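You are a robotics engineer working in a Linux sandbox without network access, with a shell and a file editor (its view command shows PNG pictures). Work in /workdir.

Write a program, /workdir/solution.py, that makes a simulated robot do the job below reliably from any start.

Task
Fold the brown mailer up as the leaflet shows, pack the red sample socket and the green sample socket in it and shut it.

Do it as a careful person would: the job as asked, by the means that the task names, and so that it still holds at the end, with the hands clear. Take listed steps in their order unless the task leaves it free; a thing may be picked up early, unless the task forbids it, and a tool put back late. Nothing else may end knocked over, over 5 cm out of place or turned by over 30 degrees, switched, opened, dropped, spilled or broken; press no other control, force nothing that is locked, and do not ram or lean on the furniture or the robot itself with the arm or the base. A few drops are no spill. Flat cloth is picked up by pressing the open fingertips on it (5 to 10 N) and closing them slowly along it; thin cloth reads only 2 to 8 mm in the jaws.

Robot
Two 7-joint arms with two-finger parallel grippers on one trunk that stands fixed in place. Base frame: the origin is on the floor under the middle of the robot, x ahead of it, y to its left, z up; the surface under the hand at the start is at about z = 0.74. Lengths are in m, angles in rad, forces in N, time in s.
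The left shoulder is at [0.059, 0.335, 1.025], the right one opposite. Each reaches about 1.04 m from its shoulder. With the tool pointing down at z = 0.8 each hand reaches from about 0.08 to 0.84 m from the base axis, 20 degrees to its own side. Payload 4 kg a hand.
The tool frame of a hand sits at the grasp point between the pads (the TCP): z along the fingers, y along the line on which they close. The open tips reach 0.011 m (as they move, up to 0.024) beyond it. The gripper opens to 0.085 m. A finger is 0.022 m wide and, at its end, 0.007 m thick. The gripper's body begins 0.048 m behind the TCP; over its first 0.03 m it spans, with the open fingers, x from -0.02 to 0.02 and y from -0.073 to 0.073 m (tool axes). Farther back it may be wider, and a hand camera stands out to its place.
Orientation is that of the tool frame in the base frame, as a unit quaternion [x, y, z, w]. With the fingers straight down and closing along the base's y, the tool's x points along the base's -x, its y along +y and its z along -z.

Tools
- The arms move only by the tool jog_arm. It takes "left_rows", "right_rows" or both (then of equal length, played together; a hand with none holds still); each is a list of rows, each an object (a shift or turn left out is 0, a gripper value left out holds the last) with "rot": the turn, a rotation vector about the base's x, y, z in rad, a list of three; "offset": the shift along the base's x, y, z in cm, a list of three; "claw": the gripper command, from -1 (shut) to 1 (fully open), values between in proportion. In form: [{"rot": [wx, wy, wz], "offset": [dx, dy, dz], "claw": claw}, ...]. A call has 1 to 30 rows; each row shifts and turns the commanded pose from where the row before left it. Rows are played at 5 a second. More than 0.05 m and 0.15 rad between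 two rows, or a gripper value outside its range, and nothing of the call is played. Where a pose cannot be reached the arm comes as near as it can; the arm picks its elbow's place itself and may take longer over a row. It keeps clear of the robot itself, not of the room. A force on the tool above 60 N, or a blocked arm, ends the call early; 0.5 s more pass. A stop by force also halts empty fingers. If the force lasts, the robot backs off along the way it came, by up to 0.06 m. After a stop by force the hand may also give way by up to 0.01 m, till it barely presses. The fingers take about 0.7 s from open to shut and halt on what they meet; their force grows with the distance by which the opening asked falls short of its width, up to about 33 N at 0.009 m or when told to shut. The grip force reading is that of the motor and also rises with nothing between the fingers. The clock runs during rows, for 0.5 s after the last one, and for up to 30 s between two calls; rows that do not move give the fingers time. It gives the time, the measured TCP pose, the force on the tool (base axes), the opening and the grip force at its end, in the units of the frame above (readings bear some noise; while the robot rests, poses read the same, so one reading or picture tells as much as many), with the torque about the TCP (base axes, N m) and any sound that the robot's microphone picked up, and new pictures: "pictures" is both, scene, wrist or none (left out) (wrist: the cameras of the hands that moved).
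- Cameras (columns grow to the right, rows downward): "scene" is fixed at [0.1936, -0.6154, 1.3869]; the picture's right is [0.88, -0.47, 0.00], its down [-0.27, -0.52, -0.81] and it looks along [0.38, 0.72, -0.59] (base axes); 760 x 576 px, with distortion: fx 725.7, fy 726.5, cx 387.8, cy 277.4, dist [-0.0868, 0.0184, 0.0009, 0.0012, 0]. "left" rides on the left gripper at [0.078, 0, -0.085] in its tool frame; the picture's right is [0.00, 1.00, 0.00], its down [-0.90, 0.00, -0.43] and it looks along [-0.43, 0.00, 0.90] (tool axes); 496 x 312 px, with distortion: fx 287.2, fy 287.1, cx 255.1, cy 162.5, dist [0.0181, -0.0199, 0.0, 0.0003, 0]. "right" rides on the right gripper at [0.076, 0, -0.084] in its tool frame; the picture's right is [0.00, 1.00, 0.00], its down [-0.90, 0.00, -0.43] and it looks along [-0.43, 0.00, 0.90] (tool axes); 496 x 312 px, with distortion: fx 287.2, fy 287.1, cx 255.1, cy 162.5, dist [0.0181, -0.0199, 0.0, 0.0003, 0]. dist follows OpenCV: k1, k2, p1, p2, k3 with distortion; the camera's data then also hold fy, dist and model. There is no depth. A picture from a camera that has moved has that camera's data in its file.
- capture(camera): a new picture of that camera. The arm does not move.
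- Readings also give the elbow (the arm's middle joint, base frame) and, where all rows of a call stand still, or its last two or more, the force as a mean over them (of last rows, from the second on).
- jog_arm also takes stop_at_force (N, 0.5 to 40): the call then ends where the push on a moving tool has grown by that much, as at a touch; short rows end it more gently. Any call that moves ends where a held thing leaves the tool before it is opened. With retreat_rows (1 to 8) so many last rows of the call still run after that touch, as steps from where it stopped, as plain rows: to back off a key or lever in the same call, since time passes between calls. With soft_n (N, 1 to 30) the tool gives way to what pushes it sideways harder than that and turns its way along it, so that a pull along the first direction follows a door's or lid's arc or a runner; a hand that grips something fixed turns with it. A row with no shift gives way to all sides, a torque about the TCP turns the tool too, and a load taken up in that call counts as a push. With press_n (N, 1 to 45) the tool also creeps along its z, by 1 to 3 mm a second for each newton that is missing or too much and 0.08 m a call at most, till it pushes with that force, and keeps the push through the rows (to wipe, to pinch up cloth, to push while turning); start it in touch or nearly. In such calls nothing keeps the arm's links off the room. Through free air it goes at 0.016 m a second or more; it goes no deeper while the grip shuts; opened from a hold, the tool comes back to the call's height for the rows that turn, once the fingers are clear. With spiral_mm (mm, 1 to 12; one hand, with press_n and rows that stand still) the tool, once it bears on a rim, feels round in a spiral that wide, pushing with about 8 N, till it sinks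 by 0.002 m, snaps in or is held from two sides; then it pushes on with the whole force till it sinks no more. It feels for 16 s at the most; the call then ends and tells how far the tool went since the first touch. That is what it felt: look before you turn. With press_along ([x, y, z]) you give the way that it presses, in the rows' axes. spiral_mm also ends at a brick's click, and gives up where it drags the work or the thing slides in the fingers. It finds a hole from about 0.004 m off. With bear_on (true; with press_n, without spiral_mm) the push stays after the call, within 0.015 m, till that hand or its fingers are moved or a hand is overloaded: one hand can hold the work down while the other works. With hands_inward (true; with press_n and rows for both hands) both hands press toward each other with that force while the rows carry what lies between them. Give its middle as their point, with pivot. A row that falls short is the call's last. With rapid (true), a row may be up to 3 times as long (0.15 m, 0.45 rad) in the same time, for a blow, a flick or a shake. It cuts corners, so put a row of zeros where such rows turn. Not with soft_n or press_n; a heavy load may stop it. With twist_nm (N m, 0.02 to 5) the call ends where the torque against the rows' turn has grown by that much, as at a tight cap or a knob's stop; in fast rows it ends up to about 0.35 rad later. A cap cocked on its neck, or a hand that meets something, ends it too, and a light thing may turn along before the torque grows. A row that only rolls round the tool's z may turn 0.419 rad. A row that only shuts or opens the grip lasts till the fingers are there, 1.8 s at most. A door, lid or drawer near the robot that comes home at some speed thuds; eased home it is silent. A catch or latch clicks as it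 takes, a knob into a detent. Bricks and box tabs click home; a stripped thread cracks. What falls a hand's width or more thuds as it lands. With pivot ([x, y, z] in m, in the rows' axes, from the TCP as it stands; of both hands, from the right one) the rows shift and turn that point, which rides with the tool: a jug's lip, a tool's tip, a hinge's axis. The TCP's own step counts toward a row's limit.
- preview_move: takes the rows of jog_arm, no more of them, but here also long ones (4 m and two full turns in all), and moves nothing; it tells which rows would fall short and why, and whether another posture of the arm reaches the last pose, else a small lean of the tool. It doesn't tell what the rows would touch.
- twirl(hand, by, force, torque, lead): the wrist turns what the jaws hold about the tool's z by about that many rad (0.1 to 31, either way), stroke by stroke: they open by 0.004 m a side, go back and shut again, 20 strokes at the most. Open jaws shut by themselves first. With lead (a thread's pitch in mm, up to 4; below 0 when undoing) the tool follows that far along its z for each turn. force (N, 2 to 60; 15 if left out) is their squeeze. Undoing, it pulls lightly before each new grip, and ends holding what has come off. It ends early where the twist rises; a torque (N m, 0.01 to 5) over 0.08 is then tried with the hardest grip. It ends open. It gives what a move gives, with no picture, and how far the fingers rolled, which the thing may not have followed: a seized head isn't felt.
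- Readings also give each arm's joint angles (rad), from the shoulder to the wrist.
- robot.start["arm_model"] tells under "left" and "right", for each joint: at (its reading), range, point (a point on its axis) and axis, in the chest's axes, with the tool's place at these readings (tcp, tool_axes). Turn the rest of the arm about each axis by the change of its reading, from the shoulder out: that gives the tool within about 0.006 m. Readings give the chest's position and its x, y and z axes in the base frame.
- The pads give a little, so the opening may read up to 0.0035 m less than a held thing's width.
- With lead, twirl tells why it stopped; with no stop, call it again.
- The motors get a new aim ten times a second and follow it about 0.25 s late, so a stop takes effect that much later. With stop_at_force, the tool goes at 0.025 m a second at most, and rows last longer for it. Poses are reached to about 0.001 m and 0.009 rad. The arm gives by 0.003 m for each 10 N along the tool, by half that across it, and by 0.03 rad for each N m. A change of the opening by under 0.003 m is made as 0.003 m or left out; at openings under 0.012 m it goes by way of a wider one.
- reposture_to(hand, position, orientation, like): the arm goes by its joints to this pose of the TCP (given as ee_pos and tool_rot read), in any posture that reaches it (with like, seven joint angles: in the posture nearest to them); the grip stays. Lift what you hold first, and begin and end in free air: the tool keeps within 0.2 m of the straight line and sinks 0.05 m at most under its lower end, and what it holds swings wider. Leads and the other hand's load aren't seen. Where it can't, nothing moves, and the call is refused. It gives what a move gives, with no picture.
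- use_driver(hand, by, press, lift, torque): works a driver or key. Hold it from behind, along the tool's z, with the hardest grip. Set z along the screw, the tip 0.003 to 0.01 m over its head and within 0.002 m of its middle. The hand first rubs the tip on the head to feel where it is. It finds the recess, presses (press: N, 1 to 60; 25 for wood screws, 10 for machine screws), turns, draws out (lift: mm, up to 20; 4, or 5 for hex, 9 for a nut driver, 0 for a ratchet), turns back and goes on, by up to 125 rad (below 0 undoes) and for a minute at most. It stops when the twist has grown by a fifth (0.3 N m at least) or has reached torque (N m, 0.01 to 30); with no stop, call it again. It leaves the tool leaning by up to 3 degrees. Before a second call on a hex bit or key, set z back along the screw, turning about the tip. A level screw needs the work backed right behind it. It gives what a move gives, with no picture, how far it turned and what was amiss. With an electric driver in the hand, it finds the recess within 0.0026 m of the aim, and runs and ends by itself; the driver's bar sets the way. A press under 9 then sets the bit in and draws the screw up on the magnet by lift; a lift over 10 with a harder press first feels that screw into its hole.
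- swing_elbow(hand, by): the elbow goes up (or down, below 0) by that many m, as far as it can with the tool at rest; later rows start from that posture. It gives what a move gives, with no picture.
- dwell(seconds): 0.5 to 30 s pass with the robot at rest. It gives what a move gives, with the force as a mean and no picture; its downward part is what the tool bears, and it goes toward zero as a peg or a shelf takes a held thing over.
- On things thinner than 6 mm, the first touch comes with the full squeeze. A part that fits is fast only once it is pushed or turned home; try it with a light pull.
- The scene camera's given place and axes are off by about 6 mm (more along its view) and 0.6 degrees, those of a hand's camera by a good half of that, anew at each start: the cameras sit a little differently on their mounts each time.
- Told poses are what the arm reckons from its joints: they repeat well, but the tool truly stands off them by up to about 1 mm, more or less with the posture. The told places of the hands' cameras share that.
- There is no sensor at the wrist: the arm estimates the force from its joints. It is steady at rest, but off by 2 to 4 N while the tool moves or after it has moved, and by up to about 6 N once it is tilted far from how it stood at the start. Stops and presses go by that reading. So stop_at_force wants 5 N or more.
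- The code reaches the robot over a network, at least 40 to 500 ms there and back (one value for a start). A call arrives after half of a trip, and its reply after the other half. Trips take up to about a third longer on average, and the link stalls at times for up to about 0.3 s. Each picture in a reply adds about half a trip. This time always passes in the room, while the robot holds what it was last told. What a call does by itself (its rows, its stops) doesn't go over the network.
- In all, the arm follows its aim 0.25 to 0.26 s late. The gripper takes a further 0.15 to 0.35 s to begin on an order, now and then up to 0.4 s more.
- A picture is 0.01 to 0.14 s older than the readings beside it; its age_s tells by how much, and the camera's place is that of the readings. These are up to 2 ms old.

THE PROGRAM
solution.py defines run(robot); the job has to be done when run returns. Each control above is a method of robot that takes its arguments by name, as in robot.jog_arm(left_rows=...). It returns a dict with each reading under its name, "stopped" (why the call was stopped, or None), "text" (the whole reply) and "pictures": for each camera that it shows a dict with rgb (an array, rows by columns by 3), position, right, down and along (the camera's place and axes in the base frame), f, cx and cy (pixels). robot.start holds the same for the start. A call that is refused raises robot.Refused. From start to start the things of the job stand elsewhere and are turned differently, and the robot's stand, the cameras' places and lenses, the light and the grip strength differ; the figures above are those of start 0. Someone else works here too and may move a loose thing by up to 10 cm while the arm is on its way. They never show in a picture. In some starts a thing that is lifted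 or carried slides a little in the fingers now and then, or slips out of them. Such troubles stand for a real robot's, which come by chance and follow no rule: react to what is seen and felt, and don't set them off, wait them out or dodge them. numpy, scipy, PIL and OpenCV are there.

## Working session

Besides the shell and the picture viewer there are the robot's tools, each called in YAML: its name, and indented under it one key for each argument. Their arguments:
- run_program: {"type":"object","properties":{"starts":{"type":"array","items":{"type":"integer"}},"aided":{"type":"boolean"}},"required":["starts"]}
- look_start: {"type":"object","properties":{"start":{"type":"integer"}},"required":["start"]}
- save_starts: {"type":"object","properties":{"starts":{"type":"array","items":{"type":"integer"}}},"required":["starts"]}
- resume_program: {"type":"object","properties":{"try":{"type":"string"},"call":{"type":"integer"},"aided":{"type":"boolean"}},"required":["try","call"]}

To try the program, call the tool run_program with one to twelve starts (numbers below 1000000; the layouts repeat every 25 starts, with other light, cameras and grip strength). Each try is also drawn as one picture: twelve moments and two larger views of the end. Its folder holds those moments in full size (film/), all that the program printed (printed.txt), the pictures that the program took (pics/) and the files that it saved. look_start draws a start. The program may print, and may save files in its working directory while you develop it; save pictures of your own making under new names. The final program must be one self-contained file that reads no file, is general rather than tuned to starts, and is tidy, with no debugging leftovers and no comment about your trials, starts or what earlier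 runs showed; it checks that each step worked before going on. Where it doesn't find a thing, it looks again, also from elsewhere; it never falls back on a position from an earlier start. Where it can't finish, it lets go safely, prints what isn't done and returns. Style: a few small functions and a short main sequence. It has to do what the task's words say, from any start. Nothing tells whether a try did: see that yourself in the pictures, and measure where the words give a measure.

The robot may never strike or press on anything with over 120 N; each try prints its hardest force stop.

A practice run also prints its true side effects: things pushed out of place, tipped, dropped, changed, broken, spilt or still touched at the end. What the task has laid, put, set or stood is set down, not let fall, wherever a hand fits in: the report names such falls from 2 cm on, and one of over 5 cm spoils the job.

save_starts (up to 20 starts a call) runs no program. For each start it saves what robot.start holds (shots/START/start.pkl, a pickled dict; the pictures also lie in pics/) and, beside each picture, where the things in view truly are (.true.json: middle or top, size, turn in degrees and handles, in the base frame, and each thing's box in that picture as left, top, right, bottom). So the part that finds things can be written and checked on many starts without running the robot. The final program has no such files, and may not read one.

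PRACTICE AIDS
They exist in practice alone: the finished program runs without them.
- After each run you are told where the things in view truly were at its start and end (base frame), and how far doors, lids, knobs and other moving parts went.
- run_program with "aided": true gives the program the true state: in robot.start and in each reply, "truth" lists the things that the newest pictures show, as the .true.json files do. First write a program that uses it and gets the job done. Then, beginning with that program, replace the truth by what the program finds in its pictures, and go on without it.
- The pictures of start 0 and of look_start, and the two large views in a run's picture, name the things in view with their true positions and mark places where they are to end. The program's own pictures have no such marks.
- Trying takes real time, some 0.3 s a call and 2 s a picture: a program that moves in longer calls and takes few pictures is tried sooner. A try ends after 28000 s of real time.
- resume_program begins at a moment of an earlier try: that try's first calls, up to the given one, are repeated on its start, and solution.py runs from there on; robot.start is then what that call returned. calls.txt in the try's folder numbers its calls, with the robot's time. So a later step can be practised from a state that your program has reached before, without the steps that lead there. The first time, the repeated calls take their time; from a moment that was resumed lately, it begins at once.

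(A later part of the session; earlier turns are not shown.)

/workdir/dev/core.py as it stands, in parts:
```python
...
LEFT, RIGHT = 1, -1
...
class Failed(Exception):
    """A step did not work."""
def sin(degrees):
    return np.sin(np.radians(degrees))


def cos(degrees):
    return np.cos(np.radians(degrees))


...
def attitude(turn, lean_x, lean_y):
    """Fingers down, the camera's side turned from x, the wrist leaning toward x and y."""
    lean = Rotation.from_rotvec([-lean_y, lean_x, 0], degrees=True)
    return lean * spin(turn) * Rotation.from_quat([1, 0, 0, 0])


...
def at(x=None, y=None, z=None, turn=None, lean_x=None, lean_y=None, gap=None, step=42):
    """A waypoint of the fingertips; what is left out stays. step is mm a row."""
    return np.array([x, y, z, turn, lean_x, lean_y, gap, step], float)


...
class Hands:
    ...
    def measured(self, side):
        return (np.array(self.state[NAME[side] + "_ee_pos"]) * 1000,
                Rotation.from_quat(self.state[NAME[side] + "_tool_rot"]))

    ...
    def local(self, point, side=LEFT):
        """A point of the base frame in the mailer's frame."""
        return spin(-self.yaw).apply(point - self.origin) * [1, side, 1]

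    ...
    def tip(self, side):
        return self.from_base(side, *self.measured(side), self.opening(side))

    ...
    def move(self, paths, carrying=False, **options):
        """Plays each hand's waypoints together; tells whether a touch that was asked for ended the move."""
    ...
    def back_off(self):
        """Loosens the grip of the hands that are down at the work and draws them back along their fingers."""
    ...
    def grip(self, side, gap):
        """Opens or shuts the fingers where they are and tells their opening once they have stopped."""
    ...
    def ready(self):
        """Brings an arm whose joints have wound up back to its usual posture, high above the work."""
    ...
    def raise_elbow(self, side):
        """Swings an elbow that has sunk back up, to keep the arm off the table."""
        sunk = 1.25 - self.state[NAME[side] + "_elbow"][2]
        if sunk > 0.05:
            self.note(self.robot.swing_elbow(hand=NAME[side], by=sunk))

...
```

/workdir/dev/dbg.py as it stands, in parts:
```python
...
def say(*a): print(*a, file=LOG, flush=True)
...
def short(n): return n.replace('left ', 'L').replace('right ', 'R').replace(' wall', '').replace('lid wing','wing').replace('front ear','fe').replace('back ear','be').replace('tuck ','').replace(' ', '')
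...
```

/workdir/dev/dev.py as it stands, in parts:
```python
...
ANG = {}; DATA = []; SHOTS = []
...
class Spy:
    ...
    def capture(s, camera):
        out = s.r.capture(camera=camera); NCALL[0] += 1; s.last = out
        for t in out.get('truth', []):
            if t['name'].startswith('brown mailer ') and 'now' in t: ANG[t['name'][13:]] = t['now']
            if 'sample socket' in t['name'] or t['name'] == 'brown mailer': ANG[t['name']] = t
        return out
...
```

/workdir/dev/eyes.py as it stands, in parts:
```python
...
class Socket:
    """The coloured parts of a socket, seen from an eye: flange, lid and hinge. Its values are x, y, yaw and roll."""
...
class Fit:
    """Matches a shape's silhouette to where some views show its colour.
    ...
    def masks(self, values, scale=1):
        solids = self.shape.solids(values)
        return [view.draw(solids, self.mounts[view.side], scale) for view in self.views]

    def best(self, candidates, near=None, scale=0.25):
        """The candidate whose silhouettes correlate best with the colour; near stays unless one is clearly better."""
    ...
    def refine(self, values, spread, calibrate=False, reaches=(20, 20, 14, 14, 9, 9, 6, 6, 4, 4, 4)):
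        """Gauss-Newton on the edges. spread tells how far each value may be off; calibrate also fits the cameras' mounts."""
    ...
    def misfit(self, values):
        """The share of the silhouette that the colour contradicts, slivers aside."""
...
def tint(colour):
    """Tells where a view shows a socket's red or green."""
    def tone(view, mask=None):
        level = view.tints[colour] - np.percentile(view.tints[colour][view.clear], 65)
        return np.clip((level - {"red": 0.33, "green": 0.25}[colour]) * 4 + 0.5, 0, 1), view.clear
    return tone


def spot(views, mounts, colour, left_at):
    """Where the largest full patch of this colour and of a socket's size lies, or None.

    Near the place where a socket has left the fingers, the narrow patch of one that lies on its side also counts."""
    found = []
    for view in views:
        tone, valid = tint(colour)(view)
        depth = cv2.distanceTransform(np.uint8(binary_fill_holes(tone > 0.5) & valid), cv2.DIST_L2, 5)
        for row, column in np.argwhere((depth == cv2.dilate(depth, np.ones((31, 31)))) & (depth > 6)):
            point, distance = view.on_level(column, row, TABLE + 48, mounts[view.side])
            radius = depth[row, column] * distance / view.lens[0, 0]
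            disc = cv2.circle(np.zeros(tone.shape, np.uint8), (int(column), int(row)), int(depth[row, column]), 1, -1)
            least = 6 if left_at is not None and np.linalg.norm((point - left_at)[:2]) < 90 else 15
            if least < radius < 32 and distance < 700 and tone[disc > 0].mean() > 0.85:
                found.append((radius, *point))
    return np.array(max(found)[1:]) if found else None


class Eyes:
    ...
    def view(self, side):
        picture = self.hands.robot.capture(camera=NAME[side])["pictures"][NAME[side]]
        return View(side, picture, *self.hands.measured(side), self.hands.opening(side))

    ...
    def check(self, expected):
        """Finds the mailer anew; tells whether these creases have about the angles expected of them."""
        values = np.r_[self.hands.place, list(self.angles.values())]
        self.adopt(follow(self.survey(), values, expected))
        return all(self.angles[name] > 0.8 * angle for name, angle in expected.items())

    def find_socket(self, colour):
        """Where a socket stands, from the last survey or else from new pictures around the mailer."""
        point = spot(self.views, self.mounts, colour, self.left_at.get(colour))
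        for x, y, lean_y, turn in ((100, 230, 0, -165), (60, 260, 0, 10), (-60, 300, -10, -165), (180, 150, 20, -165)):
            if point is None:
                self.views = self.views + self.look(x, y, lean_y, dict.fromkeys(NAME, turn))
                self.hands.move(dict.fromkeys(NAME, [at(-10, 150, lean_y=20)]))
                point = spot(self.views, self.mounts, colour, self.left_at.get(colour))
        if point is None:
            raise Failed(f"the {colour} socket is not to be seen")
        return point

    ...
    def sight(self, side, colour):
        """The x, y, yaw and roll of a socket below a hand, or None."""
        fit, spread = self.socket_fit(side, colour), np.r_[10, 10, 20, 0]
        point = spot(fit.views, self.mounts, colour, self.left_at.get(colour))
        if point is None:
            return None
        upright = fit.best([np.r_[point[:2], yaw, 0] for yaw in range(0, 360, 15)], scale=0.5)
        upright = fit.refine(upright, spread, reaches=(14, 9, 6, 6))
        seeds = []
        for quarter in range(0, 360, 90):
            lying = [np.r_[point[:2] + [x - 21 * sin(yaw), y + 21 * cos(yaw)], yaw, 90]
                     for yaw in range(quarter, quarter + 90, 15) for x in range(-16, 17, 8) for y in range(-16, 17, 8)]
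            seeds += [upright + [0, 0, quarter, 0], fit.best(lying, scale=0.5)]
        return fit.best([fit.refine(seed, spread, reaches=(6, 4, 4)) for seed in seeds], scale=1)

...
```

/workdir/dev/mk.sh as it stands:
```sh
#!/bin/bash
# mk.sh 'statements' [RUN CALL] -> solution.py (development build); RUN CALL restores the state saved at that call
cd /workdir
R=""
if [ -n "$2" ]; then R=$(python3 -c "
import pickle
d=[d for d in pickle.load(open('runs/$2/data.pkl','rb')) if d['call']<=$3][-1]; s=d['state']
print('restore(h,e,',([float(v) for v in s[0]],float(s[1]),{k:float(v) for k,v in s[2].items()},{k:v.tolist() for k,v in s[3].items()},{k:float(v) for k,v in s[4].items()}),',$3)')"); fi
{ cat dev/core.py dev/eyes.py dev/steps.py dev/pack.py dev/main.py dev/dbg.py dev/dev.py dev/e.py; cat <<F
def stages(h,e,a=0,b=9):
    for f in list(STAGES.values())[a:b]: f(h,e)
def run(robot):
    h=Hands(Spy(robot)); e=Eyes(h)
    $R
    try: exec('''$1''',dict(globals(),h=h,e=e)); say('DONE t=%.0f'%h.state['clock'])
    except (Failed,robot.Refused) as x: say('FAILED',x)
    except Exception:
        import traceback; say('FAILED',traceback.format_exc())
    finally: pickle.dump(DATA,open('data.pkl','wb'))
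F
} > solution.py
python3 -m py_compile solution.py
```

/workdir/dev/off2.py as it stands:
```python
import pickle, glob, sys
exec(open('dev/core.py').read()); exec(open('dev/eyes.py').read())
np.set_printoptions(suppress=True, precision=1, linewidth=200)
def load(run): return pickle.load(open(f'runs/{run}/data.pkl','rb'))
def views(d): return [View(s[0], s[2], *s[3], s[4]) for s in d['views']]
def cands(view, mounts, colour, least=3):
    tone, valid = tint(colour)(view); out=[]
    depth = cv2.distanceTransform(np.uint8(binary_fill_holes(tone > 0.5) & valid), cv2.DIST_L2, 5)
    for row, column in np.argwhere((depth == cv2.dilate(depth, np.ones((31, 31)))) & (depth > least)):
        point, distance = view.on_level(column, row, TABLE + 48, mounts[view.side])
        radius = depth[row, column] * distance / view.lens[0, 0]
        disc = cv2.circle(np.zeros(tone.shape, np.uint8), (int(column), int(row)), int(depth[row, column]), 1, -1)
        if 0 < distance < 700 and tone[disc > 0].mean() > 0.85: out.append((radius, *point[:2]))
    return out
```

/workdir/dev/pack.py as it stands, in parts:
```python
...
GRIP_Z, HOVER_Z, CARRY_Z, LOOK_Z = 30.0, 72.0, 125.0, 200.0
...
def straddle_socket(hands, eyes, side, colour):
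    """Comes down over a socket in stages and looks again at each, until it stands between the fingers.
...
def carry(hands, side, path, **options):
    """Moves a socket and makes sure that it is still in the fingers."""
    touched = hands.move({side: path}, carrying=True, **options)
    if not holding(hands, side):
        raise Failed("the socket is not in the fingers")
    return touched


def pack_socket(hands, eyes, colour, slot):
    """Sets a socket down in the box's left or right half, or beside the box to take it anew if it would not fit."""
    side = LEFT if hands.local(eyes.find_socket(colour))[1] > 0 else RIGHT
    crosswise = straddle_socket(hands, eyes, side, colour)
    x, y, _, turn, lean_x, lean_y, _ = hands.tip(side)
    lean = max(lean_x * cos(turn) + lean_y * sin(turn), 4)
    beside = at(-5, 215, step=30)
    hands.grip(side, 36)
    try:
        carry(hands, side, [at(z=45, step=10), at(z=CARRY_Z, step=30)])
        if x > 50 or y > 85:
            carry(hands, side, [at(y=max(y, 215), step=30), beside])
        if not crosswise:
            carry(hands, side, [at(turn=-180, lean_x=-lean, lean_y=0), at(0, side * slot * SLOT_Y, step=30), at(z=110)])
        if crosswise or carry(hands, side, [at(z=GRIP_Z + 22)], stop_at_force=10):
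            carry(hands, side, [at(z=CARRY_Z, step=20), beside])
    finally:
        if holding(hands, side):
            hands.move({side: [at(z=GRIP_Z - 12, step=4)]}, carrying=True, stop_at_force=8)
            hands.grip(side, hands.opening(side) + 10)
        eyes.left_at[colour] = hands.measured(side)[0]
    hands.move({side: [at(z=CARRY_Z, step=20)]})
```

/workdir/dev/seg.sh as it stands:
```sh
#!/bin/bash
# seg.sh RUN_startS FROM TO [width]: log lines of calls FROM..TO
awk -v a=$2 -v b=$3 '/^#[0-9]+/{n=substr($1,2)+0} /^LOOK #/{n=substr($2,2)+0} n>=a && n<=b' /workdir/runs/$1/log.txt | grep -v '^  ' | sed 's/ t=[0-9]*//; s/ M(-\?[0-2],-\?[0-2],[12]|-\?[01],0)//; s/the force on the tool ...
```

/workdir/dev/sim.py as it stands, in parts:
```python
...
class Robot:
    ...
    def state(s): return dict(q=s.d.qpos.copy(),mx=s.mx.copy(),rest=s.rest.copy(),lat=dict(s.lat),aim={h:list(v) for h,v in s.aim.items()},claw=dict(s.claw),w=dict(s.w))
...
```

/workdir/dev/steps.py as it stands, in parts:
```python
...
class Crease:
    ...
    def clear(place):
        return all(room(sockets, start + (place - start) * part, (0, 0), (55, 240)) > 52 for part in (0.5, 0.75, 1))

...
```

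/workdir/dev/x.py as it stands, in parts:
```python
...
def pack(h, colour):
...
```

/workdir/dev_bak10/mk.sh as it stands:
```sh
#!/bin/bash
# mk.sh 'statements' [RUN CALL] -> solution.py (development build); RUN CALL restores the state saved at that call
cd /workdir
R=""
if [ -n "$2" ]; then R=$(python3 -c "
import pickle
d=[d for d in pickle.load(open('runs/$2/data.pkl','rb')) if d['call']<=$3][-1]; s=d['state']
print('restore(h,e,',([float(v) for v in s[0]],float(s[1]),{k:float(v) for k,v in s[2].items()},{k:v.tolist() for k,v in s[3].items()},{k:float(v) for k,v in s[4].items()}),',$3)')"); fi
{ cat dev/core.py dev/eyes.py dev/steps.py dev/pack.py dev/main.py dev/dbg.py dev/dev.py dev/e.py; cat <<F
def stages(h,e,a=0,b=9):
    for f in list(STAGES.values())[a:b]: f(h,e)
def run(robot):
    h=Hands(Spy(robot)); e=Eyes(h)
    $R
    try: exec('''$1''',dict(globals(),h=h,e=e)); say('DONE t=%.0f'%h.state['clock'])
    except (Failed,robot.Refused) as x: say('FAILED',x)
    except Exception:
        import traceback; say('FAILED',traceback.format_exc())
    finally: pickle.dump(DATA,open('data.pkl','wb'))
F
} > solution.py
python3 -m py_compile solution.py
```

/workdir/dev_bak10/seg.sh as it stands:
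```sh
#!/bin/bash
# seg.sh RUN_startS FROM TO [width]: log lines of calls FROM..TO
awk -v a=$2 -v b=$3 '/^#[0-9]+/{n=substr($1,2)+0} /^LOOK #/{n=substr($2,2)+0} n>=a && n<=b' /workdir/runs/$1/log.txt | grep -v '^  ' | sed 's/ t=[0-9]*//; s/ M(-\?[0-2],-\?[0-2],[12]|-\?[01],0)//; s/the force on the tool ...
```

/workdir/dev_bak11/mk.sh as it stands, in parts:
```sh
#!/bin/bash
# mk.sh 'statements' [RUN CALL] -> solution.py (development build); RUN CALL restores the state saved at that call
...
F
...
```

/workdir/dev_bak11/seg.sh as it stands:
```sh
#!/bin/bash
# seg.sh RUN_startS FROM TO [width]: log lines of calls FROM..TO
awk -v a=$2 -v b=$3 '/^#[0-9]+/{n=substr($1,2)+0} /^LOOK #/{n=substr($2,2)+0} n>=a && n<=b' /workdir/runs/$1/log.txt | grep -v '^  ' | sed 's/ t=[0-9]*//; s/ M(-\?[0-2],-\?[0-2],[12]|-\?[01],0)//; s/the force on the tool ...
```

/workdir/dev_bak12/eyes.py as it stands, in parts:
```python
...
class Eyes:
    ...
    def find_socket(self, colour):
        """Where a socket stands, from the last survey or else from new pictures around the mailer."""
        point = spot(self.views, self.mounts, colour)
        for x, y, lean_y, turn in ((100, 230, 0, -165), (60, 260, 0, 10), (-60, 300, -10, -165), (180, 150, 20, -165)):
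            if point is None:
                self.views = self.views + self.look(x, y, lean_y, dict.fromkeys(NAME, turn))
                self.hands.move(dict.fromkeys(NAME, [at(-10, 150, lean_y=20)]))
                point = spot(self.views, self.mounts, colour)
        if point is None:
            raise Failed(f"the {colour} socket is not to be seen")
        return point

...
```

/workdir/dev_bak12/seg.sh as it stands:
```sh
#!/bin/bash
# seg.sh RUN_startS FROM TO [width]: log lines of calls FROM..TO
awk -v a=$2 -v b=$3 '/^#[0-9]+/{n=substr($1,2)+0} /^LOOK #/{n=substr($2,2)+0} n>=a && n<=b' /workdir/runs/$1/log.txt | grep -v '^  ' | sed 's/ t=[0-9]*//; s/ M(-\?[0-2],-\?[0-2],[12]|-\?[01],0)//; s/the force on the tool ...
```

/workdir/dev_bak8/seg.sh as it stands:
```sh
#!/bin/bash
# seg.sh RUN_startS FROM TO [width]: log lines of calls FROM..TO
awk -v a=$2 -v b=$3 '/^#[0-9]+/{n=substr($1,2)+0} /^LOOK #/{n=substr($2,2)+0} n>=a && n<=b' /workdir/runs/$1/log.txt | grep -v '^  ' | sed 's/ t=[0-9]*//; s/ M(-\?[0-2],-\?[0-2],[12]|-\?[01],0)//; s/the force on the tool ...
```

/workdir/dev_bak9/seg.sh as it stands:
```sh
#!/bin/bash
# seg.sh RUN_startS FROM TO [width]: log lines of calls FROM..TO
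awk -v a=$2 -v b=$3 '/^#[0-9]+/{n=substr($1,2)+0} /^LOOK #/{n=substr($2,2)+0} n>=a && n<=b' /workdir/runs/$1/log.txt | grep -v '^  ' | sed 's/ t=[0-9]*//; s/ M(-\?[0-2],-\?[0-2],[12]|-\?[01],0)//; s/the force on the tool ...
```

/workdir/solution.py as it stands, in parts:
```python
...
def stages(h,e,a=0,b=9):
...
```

resume_program:
  try: "061_start220"
  call: 226
  aided: true

```text
start 220: the program ran to its end; ended at 918 s after 177 calls; force stops 0; side effects: none; picture: runs/062_start220/film.png
truly, at the start (base frame, m): brown mailer middle [0.399, 0.031, 0.741], turned -90.0 degrees; red sample socket middle [0.625, 0.313, 0.768], turned 120.0 degrees; brown mailer inside top [0.403, 0.031, 0.743], turned -90.0 degrees; green sample socket middle [0.564, -0.223, 0.768], turned 171.0 degrees; socket lid middle [0.563, -0.227, 0.794], turned to -0.0 degrees (shut 0.0, open 115.0); brown mailer right back ear middle [0.486, -0.082, 0.741], turned to 0.0 degrees (shut 90.0, open 0.0); caged glass middle [0.513, -0.345, 0.794], turned 0.0 degrees; brown mailer right lid wing middle [0.575, -0.075, 0.741], turned to 0.0 degrees (shut 90.0, open 0.0); brown mailer right inner wall middle [0.4, -0.172, 0.741], turned to 0.0 degrees (shut 90.0, open 0.0); brown mailer right wall top middle [0.4, -0.135, 0.741], turned to 0.0 degrees (shut 90.0, open 0.0); brown mailer right outer wall middle [0.399, -0.097, 0.741], turned to -0.0 degrees (shut 90.0, open 0.0); brown mailer left wall top middle [0.398, 0.197, 0.741], turned to 0.0 degrees (shut 90.0, open 0.0); brown mailer left outer wall middle [0.398, 0.159, 0.741], turned to -0.0 degrees (shut 90.0, open 0.0); brown mailer left inner wall middle [0.398, 0.234, 0.741], turned to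 0.0 degrees (shut 90.0, open 0.0); brown mailer back wall middle [0.488, 0.032, 0.741], turned to -0.0 degrees (shut 90.0, open 0.0); brown mailer lid middle [0.574, 0.032, 0.741], turned to -0.0 degrees (shut 90.0, open 0.0)
truly, at the end (base frame, m): brown mailer right wall top middle [0.428, -0.061, 0.811], turned to 89.4 degrees (shut 90.0, open 0.0); brown mailer left wall top middle [0.426, 0.119, 0.81], turned to 90.6 degrees (shut 90.0, open 0.0); brown mailer right lid wing middle [0.43, -0.052, 0.783], turned to 93.6 degrees (shut 90.0, open 0.0); brown mailer left lid wing middle [0.428, 0.109, 0.783], turned to 94.5 degrees (shut 90.0, open 0.0); brown mailer right outer wall middle [0.428, -0.065, 0.776], turned to 89.6 degrees (shut 90.0, open 0.0); brown mailer left outer wall middle [0.426, 0.122, 0.776], turned to 89.6 degrees (shut 90.0, open 0.0); brown mailer right inner wall middle [0.428, -0.058, 0.777], turned to 90.0 degrees (shut 90.0, open 0.0); brown mailer left inner wall middle [0.426, 0.115, 0.777], turned to 88.9 degrees (shut 90.0, open 0.0); brown mailer lid middle [0.427, 0.029, 0.808], turned to 91.4 degrees (shut 90.0, open 0.0); brown mailer front wall middle [0.372, 0.028, 0.776], turned to 89.3 degrees (shut 90.0, open 0.0); brown mailer tuck flap middle [0.375, 0.028, 0.775], turned to 88.2 degrees (shut 90.0, open 0.0); brown mailer back wall middle [0.48, 0.029, 0.776], turned to 91.1 degrees (shut 90.0, open 0.0); caged glass middle [0.513, -0.345, 0.794], turned 0.0 degrees; thumb nut middle [0.363, -0.325, 0.747], turned -90.0 degrees; red plug middle [0.39, 0.392, 0.746], turned 90.0 degrees; green plug middle [0.442, 0.392, 0.746], turned 90.0 degrees
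truly, parts that move: socket lid turns from 0 (shut) to 115 (open) degrees: -0 at the start, -0 to 1.3 on the way, -0 at the end; brown mailer right back ear turns from 90 (shut) to 0 (open) degrees: 0 at the start, -29.5 to 146.5 on the way, 89.5 at the end; brown mailer right lid wing turns from 90 (shut) to 0 (open) degrees: 0 at the start, -1.3 to 168.9 on the way, 93.6 at the end; brown mailer right inner wall turns from 90 (shut) to 0 (open) degrees: 0 at the start, 0 to 109 on the way, 90 at the end; brown mailer right wall top turns from 90 (shut) to 0 (open) degrees: 0 at the start, -0.8 to 98.8 on the way, 89.4 at the end; brown mailer right outer wall turns from 90 (shut) to 0 (open) degrees: -0 at the start, -0.1 to 90.4 on the way, 89.6 at the end; brown mailer left wall top turns from 90 (shut) to 0 (open) degrees: 0 at the start, 0 to 97.6 on the way, 90.6 at the end; brown mailer left outer wall turns from 90 (shut) to 0 (open) degrees: -0 at the start, -0.1 to 90.4 on the way, 89.6 at the end
A step broke off: stopped in row 6 (right hand): the held thing left the tool; the commanded pose is now the measured one
```

```bash
cd /workdir; dev/seg.sh 062_start220 226 350 170 | grep -v "^#[0-9]*  l.*r(" | head -110
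```

```text
LOOK #232  (433,31,3) e(-0,0,-0.4) mis0.004 [89,88,0]
#236 socket l(-10,150,250) F(2,-0,-1) j-82,58,126 e139 r(-10,150,251) F(0,-1,1) j-48,57,144 e142 
#237 dle_sock l(199,270,200) F(-0,0,-1) j-56,81,134 e130 
SIGHT #238 red z200 (621,311) e(-1.6,-0.1,179)
#239 dle_sock l(201,271,126) F(-0,1,-1) j-50,63,114 e131 
SIGHT #240 red z126 (621,311) e(-2.2,-0.5,180)
#241 dle_sock l(201,271,72) F(-1,0,-1) j-46,57,109 e129 
SIGHT #242 red z72 (622,312) e(-3.1,-0.4,179)
#243 dle_sock l(201,271,71) F(-2,1,1) j-46,57,110 e129 stopped in row 2 (left hand): the force on the tool changed by as much as was asked; the commanded pose now lies on
SIGHT still True 0.05 (622,312) e(-3.1,-0.4,179)
#245 dle_sock l(202,272,200) F(-0,1,-2) j-52,72,119 e134 
SIGHT #246 red z200 (621,311) e(-1.4,-0.1,180)
#247 dle_sock l(200,272,125) F(-0,-1,-1) j-27,74,38 e131 
SIGHT #248 red z125 (620,312) e(-1.8,-1.4,-1)
#249 dle_sock l(200,272,73) F(-0,-1,-1) j-27,67,37 e128 
SIGHT #250 red z73 (620,312) e(-1.6,-2.0,-2)
#251 dle_sock l(199,272,38) F(-0,-1,-2) j-26,63,36 e127 
SIGHT still True 0.10 (620,312) e(-1.6,-2.0,-2)
#253 grip36 l(199,272,34) F(-0,-1,-1) j-26,63,36 e127 o53.6 
#254  l(199,272,128) F(0,-2,-3) j-28,74,40 e131 o53.6 
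#255  l(-5,214,128) F(1,-2,-3) j-33,56,22 e140 o53.6 
#256  l(-5,215,127) F(-0,0,-1) j-33,57,22 e140 o53.6 
#257 socket l(-5,215,104) F(0,-1,-2) j-32,53,20 e139 heard: thud | stopped in row 6 (left hand): the held thing left the tool; the commanded pose is now the measured one
#258 grip46 l(-5,215,106) F(0,-1,-2) j-32,53,20 e139 
#259 socket l(-5,215,125) F(-1,-1,-2) j-32,56,22 e140 
LOOK #265 pack_socket red (433,31,3) e(-0,-0,-0.5) mis0.005 [89,88,0]
#266 dle_sock l(-52,285,198) F(-1,1,-2) j-62,57,140 e143 o82.8 
SIGHT #267 red z198 (369,313) e(-1.3,-0.6,179)
#268 dle_sock l(-50,284,125) F(-0,0,0) j-45,36,111 e143 
SIGHT #269 red z125 (370,313) e(-2.1,-0.4,180)
#270 dle_sock l(-51,285,73) F(-1,1,-2) j-33,26,95 e141 
SIGHT #271 red z73 (370,314) e(-3.0,-1.0,179)
#272 dle_sock l(-49,286,30) F(0,-1,-2) j-19,17,80 e139 
SIGHT still True 0.08 (370,314) e(-3.0,-1.0,179)
#274 grip36 l(-49,286,26) F(0,-1,-1) j-19,17,80 e139 o49.9 
#275  l(-49,286,127) F(1,1,-2) j-46,37,112 e143 o49.9 
#276  l(-5,215,127) F(1,0,-4) j-43,43,99 e141 o49.9 
#277  l(0,37,112) F(1,3,-1) j-45,50,102 e137 o49.9 back=89 front=89 
#278  l(0,35,54) F(-1,0,-2) j-39,42,96 e135 o49.9 
#279 socket l(0,35,29) F(0,1,-1) j-36,39,92 e134 o49.9 stopped in row 9 (left hand): the force on the tool changed by as much as was asked; the commanded pose now lies on
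#280 grip60 l(0,35,31) F(-1,-0,-1) j-37,39,93 e133 
#281 socket l(-1,35,125) F(-1,-1,-1) j-46,52,104 e137 
LOOK #287 pack_socket red (432,31,2) e(-1,-1,-0.7) mis0.005 [89,88,0]
#291 socket l(-11,149,250) F(1,-1,-1) j-77,57,131 e140 r(-10,150,250) F(0,-2,0) j-49,57,143 e142 
#292 dle_sock r(117,264,200) F(-0,-1,1) j-34,70,140 e137 
SIGHT #293 green z200 (563,-228) e(-1.5,0.2,1)
#294 dle_sock r(120,263,125) F(0,-2,-0) j-7,62,59 e135 
SIGHT #295 green z125 (563,-231) e(1.5,-0.2,-0)
#296 dle_sock r(119,267,72) F(1,-1,1) j-6,55,56 e133 
SIGHT #297 green z72 (562,-232) e(2.3,-0.1,0)
#298 dle_sock r(119,268,30) F(1,-1,2) j-5,50,55 e131 
SIGHT still True 0.02 (562,-232) e(2.3,-0.1,0)
#300 grip36 r(119,269,26) F(1,-2,2) j-5,50,55 e131 o49.9 
#301  r(119,269,125) F(1,-1,0) j-7,63,58 e136 stopped in row 6 (right hand): the held thing left the tool; the commanded pose is now the measured one
STOPPED pack_socket green stopped in row 6 (right hand): the held thing left the tool; the commanded pose is now the measured one
#302 grip52 r(119,269,127) F(1,-1,0) j-7,63,58 e136 
#303 off r(122,253,237) F(1,-1,-1) j-8,81,59 e138 
LOOK #309 pack_socket green (432,32,2) e(-1,-0,-0.6) mis0.005 [89,89,-0]
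#310 dle_sock r(49,285,198) F(0,-1,-0) j-35,63,142 e140 
SIGHT #311 green z198 (494,-263) e(-1.3,-0.9,-0)
#312 dle_sock r(50,297,126) F(1,-2,0) j-26,43,119 e140 
SIGHT #313 green z126 (496,-263) e(-0.3,-0.0,0)
#314 dle_sock r(51,297,72) F(-0,-3,0) j-22,35,115 e138 
SIGHT #315 green z72 (496,-263) e(-0.1,0.2,-0)
#316 dle_sock r(50,296,30) F(1,-1,1) j-18,29,110 e136 
SIGHT still True 0.01 (496,-263) e(-0.1,0.2,-0)
#318 grip36 r(51,297,26) F(1,-1,1) j-18,29,110 e136 o49.9 
#319  r(51,297,127) F(1,-1,-2) j-28,45,119 e140 o49.9 
#320  r(-6,215,127) F(1,-0,-1) j-28,43,105 e141 o49.9 
#321  r(1,36,112) F(0,-0,0) j-32,50,111 e137 o49.9 
#322  r(1,36,56) F(1,-2,-0) j-29,42,107 e134 o49.9 
#323 socket r(0,35,29) F(0,-1,1) j-27,39,105 e133 o49.9 stopped in row 9 (right hand): the force on the tool changed by as much as was asked; the commanded pose now lies 
#324 grip60 r(0,36,31) F(1,-1,2) j-27,39,105 e133 
#325 socket r(-0,36,125) F(1,-2,-1) j-34,52,112 e137 
LOOK #331 pack_socket green (432,31,2) e(-1,-0,-0.5) mis0.006 [90,89,-1]
#333 front l(-53,10,36) F(0,-1,-2) j-8,36,-143 e136 
#334 grip0 l(-53,10,36) F(-0,-1,-2) j-8,36,-143 e136 o2.8 
#335 front l(-52,9,36) F(-1,-0,4) j-8,36,-143 e136 o2.8 
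#336 flap r(55,150,270) F(-2,-4,0) j-6,76,-50 e138 M(3,0,2|1,0) 
#337 flap r(55,51,204) F(-1,-3,0) j-17,78,-18 e124 
#338 grip0 r(55,50,204) F(-1,-3,1) j-17,78,-18 e124 o2.8 
#339 flap r(27,52,172) F(-2,-6,1) j-25,70,84 e120 o3.1 M(3,-2,2|-0,0) flap=94 
#340 flap r(35,52,195) F(-1,-3,1) j-21,74,34 e123 o2.8 M(3,-2,2|1,0) flap=48 
#341 grip30 r(35,53,195) F(-1,-4,0) j-21,74,34 e122 M(3,-1,2|1,0) 
#342 flap r(33,150,261) F(-0,-3,-0) j-10,73,1 e139 
#343 ront_go l(-52,10,36) F(1,1,1) j-8,36,-143 e136 o2.8 
#344 grip28 l(-52,9,36) F(0,-0,-2) j-8,36,-142 e136 
#345 ront_go l(-62,170,100) F(-0,-2,-3) j-10,37,-122 e142 
```

```bash
cd /workdir; python3 - <<'E'
def sub(p, *pairs):
    s=open(p).read()
    for a,b in pairs:
        assert a in s, a
        s=s.replace(a,b)
    open(p,'w').write(s)
sub('dev/eyes.py', ('left_at)[:2]) < 90','left_at)[:2]) < 120'))
sub('dev/pack.py', ('''    hands.grip(side, 36)
    try:
''','''    hands.grip(side, 36)
    try:
        carry(hands, side, [at()])
'''))
E
cat > dev/e.py <<'E'
def snap(h, *cams):
    for c in cams: h.robot.capture(camera=c)
    say('   ', ' '.join(f'{short(k)}={v:.0f}' for k, v in sorted(ANG.items()) if not isinstance(v, dict) and abs(v) > 3)); ANG.clear()
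def tr(h, *names):
    say('    ', [(short(t['name'][13:]), t['now']) for t in sorted(h.state['truth'], key=lambda t: t['name']) if 'now' in t and short(t['name'][13:]) in names])
def fine(*names):
    global show
    old = show
    def show(h, *a, **k): old(h, *a, **k); tr(h, *names)
def lay(h, e, c, turn, lx, ly, x=-5, y=215, z=50):
    side = LEFT if h.local(e.find_socket(c))[1] > 0 else RIGHT
    h.ready(); straddle_socket(h, e, side, c); h.grip(side, 36)
    h.move({side: [at(z=45, step=10), at(z=CARRY_Z, step=30)]})
    h.move({side: [at(x, y, step=30), at(turn=turn, lean_x=lx, lean_y=ly), at(z=z, step=15)]})
    h.grip(side, 85); e.left_at[c] = h.measured(side)[0]
    t = h.tip(side); h.move({side: [at(*t[:3] + 70 * attitude(*t[3:6]).apply([0, 0, -1]), step=15), at(z=170), at(turn=-165, lean_x=0, lean_y=0)]})
    h.ready(); e.check({}); t = ANG.get(c + ' sample socket'); say('LAID', t and (t['centre'], t['yaw'], t['tilt']))
def expA(h, e):
    e.check({})
    for a in ((-180, 0, 62), (-180, -62, 0), (-90, 0, 62), (-150, 30, 55), (-120, -55, 30)):
        try: lay(h, e, 'red', *a)
        except Failed as x: say('TROUBLE', x); h.back_off(); e.check({})
    stages(h, e, 5)
E
dev/mk.sh 'expA(h,e)' 062_start220 265
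```

```text
(no output)
```

resume_program:
  try: "062_start220"
  call: 265
  aided: true

```text
start 220: the program ran to its end; ended at 912 s after 174 calls; force stops 0; side effects: none; picture: runs/063_start220/film.png
truly, at the start (base frame, m): brown mailer middle [0.399, 0.031, 0.741], turned -90.0 degrees; red sample socket middle [0.625, 0.313, 0.768], turned 120.0 degrees; brown mailer inside top [0.403, 0.031, 0.743], turned -90.0 degrees; green sample socket middle [0.564, -0.223, 0.768], turned 171.0 degrees; socket lid middle [0.563, -0.227, 0.794], turned to -0.0 degrees (shut 0.0, open 115.0); brown mailer right back ear middle [0.486, -0.082, 0.741], turned to 0.0 degrees (shut 90.0, open 0.0); caged glass middle [0.513, -0.345, 0.794], turned 0.0 degrees; brown mailer right lid wing middle [0.575, -0.075, 0.741], turned to 0.0 degrees (shut 90.0, open 0.0); brown mailer right inner wall middle [0.4, -0.172, 0.741], turned to 0.0 degrees (shut 90.0, open 0.0); brown mailer right wall top middle [0.4, -0.135, 0.741], turned to 0.0 degrees (shut 90.0, open 0.0); brown mailer right outer wall middle [0.399, -0.097, 0.741], turned to -0.0 degrees (shut 90.0, open 0.0); brown mailer left wall top middle [0.398, 0.197, 0.741], turned to 0.0 degrees (shut 90.0, open 0.0); brown mailer left outer wall middle [0.398, 0.159, 0.741], turned to -0.0 degrees (shut 90.0, open 0.0); brown mailer left inner wall middle [0.398, 0.234, 0.741], turned to 0.0 degrees (shut 90.0, open 0.0); brown mailer back wall middle [0.488, 0.032, 0.741], turned to -0.0 degrees (shut 90.0, open 0.0); brown mailer lid middle [0.574, 0.032, 0.741], turned to -0.0 degrees (shut 90.0, open 0.0)
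truly, at the end (base frame, m): brown mailer middle [0.433, 0.031, 0.741], turned -87.0 degrees; red sample socket middle [0.52, 0.407, 0.765], turned 36.0 degrees; brown mailer inside top [0.437, 0.032, 0.743], turned -87.0 degrees; green sample socket middle [0.564, -0.223, 0.768], turned 171.0 degrees; brown mailer right lid wing middle [0.495, -0.073, 0.863], turned to -0.1 degrees (shut 90.0, open 0.0); brown mailer left lid wing middle [0.485, 0.141, 0.863], turned to -0.2 degrees (shut 90.0, open 0.0); brown mailer tuck flap middle [0.493, 0.034, 0.946], turned to 1.0 degrees (shut 90.0, open 0.0); brown mailer right wall top middle [0.437, -0.059, 0.811], turned to 90.1 degrees (shut 90.0, open 0.0); brown mailer left wall top middle [0.429, 0.122, 0.81], turned to 91.4 degrees (shut 90.0, open 0.0); brown mailer lid middle [0.49, 0.034, 0.863], turned to -1.4 degrees (shut 90.0, open 0.0); brown mailer right outer wall middle [0.437, -0.062, 0.776], turned to 89.6 degrees (shut 90.0, open 0.0); brown mailer left outer wall middle [0.429, 0.125, 0.776], turned to 89.6 degrees (shut 90.0, open 0.0); brown mailer left inner wall middle [0.429, 0.118, 0.776], turned to 88.0 degrees (shut 90.0, open 0.0); brown mailer left front ear middle [0.398, 0.12, 0.775], turned to 89.5 degrees (shut 90.0, open 0.0); brown mailer left back ear middle [0.459, 0.123, 0.775], turned to 89.5 degrees (shut 90.0, open 0.0); socket lid middle [0.563, -0.227, 0.794], turned to -0.0 degrees (shut 0.0, open 115.0)
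truly, parts that move: socket lid turns from 0 (shut) to 115 (open) degrees: -0 at the start, -0 to 1.3 on the way, -0 at the end; brown mailer right back ear turns from 90 (shut) to 0 (open) degrees: 0 at the start, 0 to 89.5 on the way, 89.5 at the end; brown mailer right lid wing turns from 90 (shut) to 0 (open) degrees: 0 at the start, -0.1 to 0 on the way, -0.1 at the end; brown mailer right inner wall turns from 90 (shut) to 0 (open) degrees: 0 at the start, 0 to 89.3 on the way, 89.3 at the end; brown mailer right wall top turns from 90 (shut) to 0 (open) degrees: 0 at the start, 0 to 90.1 on the way, 90.1 at the end; brown mailer right outer wall turns from 90 (shut) to 0 (open) degrees: -0 at the start, -0 to 89.6 on the way, 89.6 at the end; brown mailer left wall top turns from 90 (shut) to 0 (open) degrees: 0 at the start, 0 to 91.4 on the way, 91.4 at the end; brown mailer left outer wall turns from 90 (shut) to 0 (open) degrees: -0 at the start, -0 to 89.6 on the way, 89.6 at the end
A step broke off: the fingers did not get round the red socket
A step broke off: the fingers did not get round the red socket
A step broke off: the fingers did not get round the red socket
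A step broke off: the fingers did not get round the red socket
A step broke off: the fingers did not get round the red socket
```

```bash
cd /workdir; dev/seg.sh 063_start220 265 450 170 | grep -v "^#[0-9]*  l.*r(" | cut -c1-150 | head -95
```

```text
LOOK #271  (433,31,2) e(-0,0,-0.6) mis0.005 [89,89,-0]
#272 dle_sock l(28,236,201) F(-1,-1,-1) j-72,70,116 e137 Lbe=90 
SIGHT #273 red z201 (447,262) e(-0.9,-0.2,179)
#274 dle_sock l(24,230,125) F(-1,-1,-2) j-55,53,76 e138 
SIGHT #275 red z125 (448,262) e(-2.0,0.4,179)
#276 dle_sock l(26,230,71) F(-1,1,-1) j-48,46,68 e136 
SIGHT #277 red z71 (448,264) e(-3.1,-0.6,179)
#278 dle_sock l(25,232,29) F(-1,-1,-1) j-42,41,61 e134 
SIGHT still True 0.05 (448,264) e(-3.1,-0.6,179)
#280 grip36 l(26,232,25) F(-2,-0,-0) j-42,41,61 e134 o49.9 
#282  l(26,232,125) F(-2,-1,-1) j-55,54,76 e138 
#282  l(26,232,125) F(-2,-1,-1) j-55,54,76 e138 
#283  l(-5,215,50) F(1,-1,-1) j-81,52,163 e96 
#284 grip85 l(-5,225,55) F(1,-1,-1) j-81,52,163 e96 
#285  l(-5,288,170) F(1,-1,-2) j-79,66,115 e135 
LOOK #291  (433,31,2) e(-0,0,-0.5) mis0.005 [89,89,-0]
LAID ([0.52, 0.407, 0.765], 36.0, 90)
#295 socket l(-11,151,250) F(2,-0,-2) j-92,63,113 e135 r(-11,150,250) F(0,-2,-0) j-55,57,140 e141 back=89 front=89 
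#296 dle_sock l(106,343,200) F(1,-2,-2) j-75,79,129 e131 
SIGHT #297 red z200 None
TROUBLE the fingers did not get round the red socket
#300 grip85 l(106,343,200) F(1,-1,-2) j-75,79,129 e131 
#301 off l(106,343,310) F(-0,-1,-1) j-79,94,135 e134 
LOOK #307  (433,31,2) e(-0,0,-0.5) mis0.005 [89,89,-1]
#311 socket l(-10,150,250) F(1,1,-1) j-91,63,114 e135 r(-10,150,251) F(0,-1,0) j-59,57,137 e141 
#312 dle_sock l(101,343,200) F(-0,-1,-1) j-74,79,129 e132 
SIGHT #313 red z200 None
TROUBLE the fingers did not get round the red socket
#316 grip85 l(101,343,200) F(-1,-1,-1) j-74,79,129 e132 
#317 off l(102,342,310) F(-0,0,-2) j-79,94,135 e135 
LOOK #323  (433,31,2) e(-0,0,-0.5) mis0.005 [89,89,-0]
#327 socket l(-10,151,250) F(-0,-0,-2) j-91,62,114 e135 r(-10,150,251) F(1,-2,0) j-64,57,134 e140 
#328 dle_sock l(104,343,200) F(-0,1,-1) j-73,79,130 e132 
SIGHT #329 red z200 None
TROUBLE the fingers did not get round the red socket
#332 grip85 l(104,343,200) F(-0,-0,-1) j-73,79,130 e132 
#333 off l(104,341,311) F(-1,-1,-2) j-78,93,136 e135 
LOOK #339  (432,31,2) e(-1,-0,-0.5) mis0.005 [90,88,-0]
#343 socket l(-10,150,250) F(0,0,-1) j-90,62,115 e135 r(-10,150,250) F(-0,-1,1) j-67,57,131 e140 
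#344 dle_sock l(102,344,200) F(-0,-0,-1) j-73,78,130 e132 
SIGHT #345 red z200 None
TROUBLE the fingers did not get round the red socket
#348 grip85 l(102,344,200) F(-1,0,-1) j-73,78,130 e132 
#349 off l(101,343,310) F(-0,2,-2) j-78,93,136 e135 
LOOK #355  (433,31,3) e(-0,0,-0.4) mis0.005 [89,89,-0]
#359 socket l(-10,151,250) F(1,0,-2) j-90,62,116 e136 r(-10,151,250) F(1,-2,0) j-71,58,128 e139 
#360 dle_sock l(104,342,200) F(-0,-1,-2) j-72,78,130 e132 
SIGHT #361 red z200 None
STOPPED pack_socket red the fingers did not get round the red socket
#364 grip85 l(104,342,200) F(-0,-1,-2) j-73,78,130 e132 
#365 off l(103,342,311) F(1,-1,-3) j-77,93,136 e135 
LOOK #371 pack_socket red (433,31,2) e(-0,-0,-0.5) mis0.004 [89,88,-0]
#375 socket l(-11,150,250) F(1,0,-2) j-90,62,115 e136 r(-10,150,250) F(-0,-3,1) j-73,58,126 e139 
#376 dle_sock l(104,344,200) F(1,-1,-2) j-72,78,131 e132 
SIGHT #377 red z200 None
STOPPED pack_socket red the fingers did not get round the red socket
#380 grip85 l(104,343,200) F(1,-1,-1) j-73,78,131 e132 
#381 off l(104,344,311) F(1,-1,-2) j-77,93,137 e135 
LOOK #387 pack_socket red (433,31,2) e(-0,0,-0.5) mis0.005 [89,89,-0]
#391 socket l(-11,151,250) F(1,-1,-2) j-90,62,116 e136 r(-10,150,250) F(0,-1,2) j-74,59,125 e138 
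#392 dle_sock l(102,343,200) F(0,-2,-2) j-72,78,131 e132 
SIGHT #393 red z200 None
STOPPED pack_socket red the fingers did not get round the red socket
#396 grip85 l(102,343,200) F(0,-2,-2) j-72,78,131 e132 
#397 off l(102,342,311) F(1,1,-2) j-76,93,136 e135 
LOOK #403 pack_socket red (433,31,2) e(-0,0,-0.5) mis0.005 [89,89,-1]
#407 socket l(-11,151,250) F(2,1,-0) j-89,61,117 e136 r(-10,150,251) F(1,-1,1) j-76,59,123 e138 
#408 dle_sock l(103,343,199) F(-0,-1,-2) j-72,78,131 e132 
SIGHT #409 red z199 None
STOPPED pack_socket red the fingers did not get round the red socket
#412 grip85 l(103,343,200) F(-1,-0,-2) j-72,78,131 e132 
#413 off l(103,343,311) F(-0,-0,-1) j-76,92,137 e135 
LOOK #419 pack_socket red (433,31,2) e(-0,-0,-0.5) mis0.005 [90,89,-0]
#423 socket l(-10,151,250) F(1,-1,-2) j-89,61,117 e136 r(-10,150,250) F(0,-1,1) j-76,59,122 e138 
#424 dle_sock l(103,343,199) F(0,-2,-2) j-71,78,131 e132 
SIGHT #425 red z199 None
STOPPED pack_socket red the fingers did not get round the red socket
#428 grip85 l(103,343,200) F(1,-1,-1) j-71,77,131 e132 
#429 off l(103,343,310) F(0,-1,-2) j-76,93,137 e135 
LOOK #435 pack_socket red (433,31,3) e(-0,0,-0.4) mis0.005 [89,89,-0]
#439 socket l(-11,150,251) F(1,1,-2) j-89,61,117 e136 r(-10,151,250) F(-0,-1,2) j-78,60,121 e137 
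FAILED five tries did not do it
```

```bash
cd /workdir; cat > /tmp/t3.py <<'E'
exec(open('dev/off2.py').read())
def match(view, mounts, colour, point):
    fit, spread = Fit(Socket(view.position), [view], tint(colour), mounts), np.r_[10, 10, 20, 0]
    seeds=[]
    for quarter in range(0, 360, 90):
        lying = [np.r_[point[:2] + [x - 21 * sin(yaw), y + 21 * cos(yaw)], yaw, 90]
                 for yaw in range(quarter, quarter + 90, 15) for x in range(-16, 17, 8) for y in range(-16, 17, 8)]
        seeds += [fit.best(lying, scale=0.5)]
    w=fit.best([fit.refine(seed, spread, reaches=(6, 4, 4)) for seed in seeds], scale=1)
    mask=fit.masks(w)[0]>0; tone,valid=tint(colour)(view); on=binary_fill_holes(tone>.5)&valid
    near=cv2.dilate(np.uint8(mask),np.ones((25,25)))>0
    iou=(on&mask).sum()/(((on&near)|(mask&valid)).sum()+1)
    return w, fit.misfit(w), iou
T=[];F=[]
for run in ['063_start220','061_start220']+[r[5:] for r in sorted(glob.glob('runs/056_*'))][::2]:
    D=load(run); k=0
    for d in D:
        if not d['tag'].startswith(('flat','lock','scan','socket','pack')) and d['tag']: continue
        k+=1
        if k>14: break
        if run=='061_start220' and d['call']<255: k=0; continue
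        m={s:np.array(x) for s,x in d['state'][3].items()}
        for c in ('red','green'):
            t=d['angles'].get(c+' sample socket')
            if t is None: continue
            for v in views(d):
                seen=[]
                for r,x,y in sorted(cands(v,m,c))[::-1]:
                    if r<6 or r>15 or any(np.hypot(x-a,y-b)<40 for a,b in seen): continue
                    seen.append((x,y)); true=np.hypot(x-t['centre'][0]*1000,y-t['centre'][1]*1000)<60
                    if true and t['tilt']<45: continue
                    w,mis,iou=match(v,m,c,np.r_[x,y])
                    (T if true else F).append((round(float(iou),2),round(float(mis),2),round(r),c,run,d['call'],np.round(w).tolist()))
print(len(T),len(F))
for x in sorted(T): print('T',x)
for x in sorted(F)[::-1][:15]: print('F',x)
print(sorted(f[1] for f in F)[:30])
E
time python3 /tmp/t3.py
```

```text
17 308
T (0.83, 0.06, 10, 'red', '061_start220', 272, [453.0, 250.0, 348.0, 90.0])
T (0.84, 0.02, 10, 'red', '061_start220', 296, [452.0, 250.0, -10.0, 90.0])
T (0.85, 0.02, 8, 'red', '061_start220', 272, [452.0, 250.0, 348.0, 90.0])
T (0.85, 0.02, 10, 'red', '061_start220', 284, [452.0, 250.0, 348.0, 90.0])
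T (0.85, 0.03, 8, 'red', '061_start220', 260, [453.0, 249.0, 348.0, 90.0])
T (0.85, 0.05, 10, 'red', '061_start220', 308, [453.0, 250.0, 348.0, 90.0])
T (0.86, 0.0, 8, 'red', '061_start220', 296, [452.0, 249.0, 348.0, 90.0])
T (0.86, 0.02, 8, 'red', '061_start220', 284, [453.0, 250.0, 348.0, 90.0])
T (0.86, 0.02, 10, 'red', '061_start220', 260, [452.0, 250.0, 348.0, 90.0])
T (0.86, 0.03, 11, 'red', '061_start220', 286, [452.0, 250.0, -10.0, 90.0])
T (0.87, 0.0, 8, 'red', '061_start220', 308, [452.0, 250.0, 348.0, 90.0])
T (0.87, 0.02, 11, 'red', '061_start220', 298, [452.0, 250.0, -11.0, 90.0])
T (0.87, 0.03, 11, 'red', '061_start220', 274, [453.0, 250.0, 348.0, 90.0])
T (0.87, 0.07, 9, 'red', '063_start220', 329, [526.0, 407.0, 8.0, 90.0])
T (0.88, 0.03, 11, 'red', '061_start220', 262, [453.0, 250.0, -11.0, 90.0])
T (0.89, 0.03, 9, 'red', '063_start220', 297, [524.0, 408.0, 367.0, 90.0])
T (0.89, 0.03, 9, 'red', '063_start220', 313, [525.0, 408.0, 7.0, 90.0])
F (0.96, 0.0, 8, 'red', '056_start206', 231, [561.0, -335.0, 191.0, 90.0])
F (0.94, 0.0, 9, 'red', '056_start206', 180, [563.0, -335.0, 172.0, 90.0])
F (0.92, 0.0, 9, 'red', '056_start209', 264, [510.0, -283.0, 170.0, 90.0])
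F (0.92, 0.0, 9, 'red', '056_start209', 191, [511.0, -284.0, 172.0, 90.0])
F (0.92, 0.0, 9, 'red', '056_start206', 205, [563.0, -335.0, 163.0, 90.0])
F (0.92, 0.0, 8, 'red', '056_start206', 257, [564.0, -335.0, 185.0, 90.0])
F (0.9, 0.0, 8, 'red', '056_start206', 237, [610.0, -307.0, 357.0, 90.0])
F (0.9, 0.0, 8, 'red', '056_start200', 248, [510.0, -304.0, -2.0, 90.0])
F (0.88, 0.05, 7, 'red', '056_start215', 197, [427.0, 341.0, 272.0, 90.0])
F (0.88, 0.0, 7, 'red', '056_start215', 222, [428.0, 339.0, 267.0, 90.0])
F (0.87, 0.07, 7, 'green', '056_start209', 12, [478.0, 437.0, 268.0, 90.0])
F (0.87, 0.03, 7, 'red', '056_start212', 12, [475.0, 390.0, 266.0, 90.0])
F (0.87, 0.0, 8, 'red', '056_start209', 238, [516.0, -283.0, 173.0, 90.0])
F (0.87, 0.0, 7, 'red', '056_start206', 16, [409.0, 382.0, 92.0, 90.0])
F (0.86, 0.08, 8, 'red', '056_start200', 242, [462.0, -333.0, 179.0, 90.0])
[0.0, 0.0, 0.0, 0.0, 0.0, 0.0, 0.0, 0.0, 0.0, 0.0, 0.0, 0.0, 0.0, 0.0, 0.0, 0.0, 0.02, 0.03, 0.03, 0.03, 0.03, 0.04, 0.04, 0.05, 0.05, 0.05, 0.05, 0.06, 0.06, 0.07]
real	1m24.952s
user	1m20.990s
sys	0m2.914s
```

```bash
cd /workdir; python3 - <<'E'
def sub(p, *pairs):
    s=open(p).read()
    for a,b in pairs:
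        assert a in s, a
        s=s.replace(a,b)
    open(p,'w').write(s)
sub('dev/eyes.py',
('def spot(views, mounts, colour, left_at):','def spot(views, mounts, colour, near=Z, within=0):'),
('''Near the place where a socket has left the fingers, the narrow patch of one that lies on its side also counts.''','''Within some distance of a place, the narrow patch of a socket that lies on its side also counts.'''),
('''6 if left_at is not None and np.linalg.norm((point - left_at)[:2]) < 120 else 15''','''5.5 if np.linalg.norm((point - near)[:2]) < within else 15'''),
('''& (depth > 6))''','''& (depth > 5))'''),
('''spot(self.views, self.mounts, colour, self.left_at.get(colour))''','''spot(self.views, self.mounts, colour)'''),
('''        if point is None:
            raise Failed(f"the {colour}''','''        if point is None and colour in self.left_at:
            point = spot(self.views, self.mounts, colour, self.left_at[colour], 150)
        if point is None:
            raise Failed(f"the {colour}'''),
('''spot(fit.views, self.mounts, colour, self.left_at.get(colour))''','''spot(fit.views, self.mounts, colour, self.hands.measured(side)[0], 55)'''))
sub('dev/e.py',
('''    h.move({side: [at(z=45, step=10), at(z=CARRY_Z, step=30)]})
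    h.move({side: [at(x, y, step=30), at(turn=turn, lean_x=lx, lean_y=ly), at(z=z, step=15)]})
''','''    e.left_at[c] = h.measured(side)[0]
    carry(h, side, [at(z=45, step=10), at(z=90, step=30)])
    carry(h, side, [at(x, y, step=30), at(turn=turn, lean_x=lx, lean_y=ly)]); h.raise_elbow(side); carry(h, side, [at(z=z, step=15)])
'''))
E
dev/mk.sh 'expA(h,e)' 061_start201 250; grep -n "LOOK" runs/061_start201/log.txt | sed -n 9,13p | cut -c1-100; grep "LOOK" runs/061_start207/log.txt | sed -n 9,13p | cut -c1-100
```

```text
147:LOOK #164 raise L (425,30,-4) e(0,-0,-0.6) Louter=39/? [83,81,9]
178:LOOK #198 lock L (425,33,-4) e(-1,0,-0.1) [88,87,2]
208:LOOK #230 lock R (425,32,-5) e(-0,-0,-0.7) mis0.007 [90,89,-1]
233:LOOK #252 pack_socket red (424,33,-5) e(-1,0,0.1) mis0.004 [90,90,-2]
257:LOOK #274 pack_socket green (424,33,-5) e(-1,-0,-0.9) [91,90,-2]
LOOK #204 raise L (442,-63,-5) e(0,-1,-0.2) Lfe=96/85 Louter=39/? Linner=2/9 [83,82,6]
LOOK #238 lock L (441,-61,-5) e(-0,-1,-0.3) [88,87,2]
LOOK #268 lock R (442,-61,-6) e(-1,-1,-0.6) mis0.005 [90,89,-1]
LOOK #291 pack_socket red (442,-60,-6) e(-1,-1,0.2) [90,89,-1]
LOOK #313 pack_socket green (442,-61,-6) e(-0,-1,-0.8) [90,89,-1]
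```

```bash
cd /workdir; sed -n 229,231p runs/061_start201/calls.txt; dev/mk.sh 'expA(h,e)' 061_start201 230
```

```text
229 540.8 s capture
230 540.9 s capture
231 548.2 s jog_arm
```

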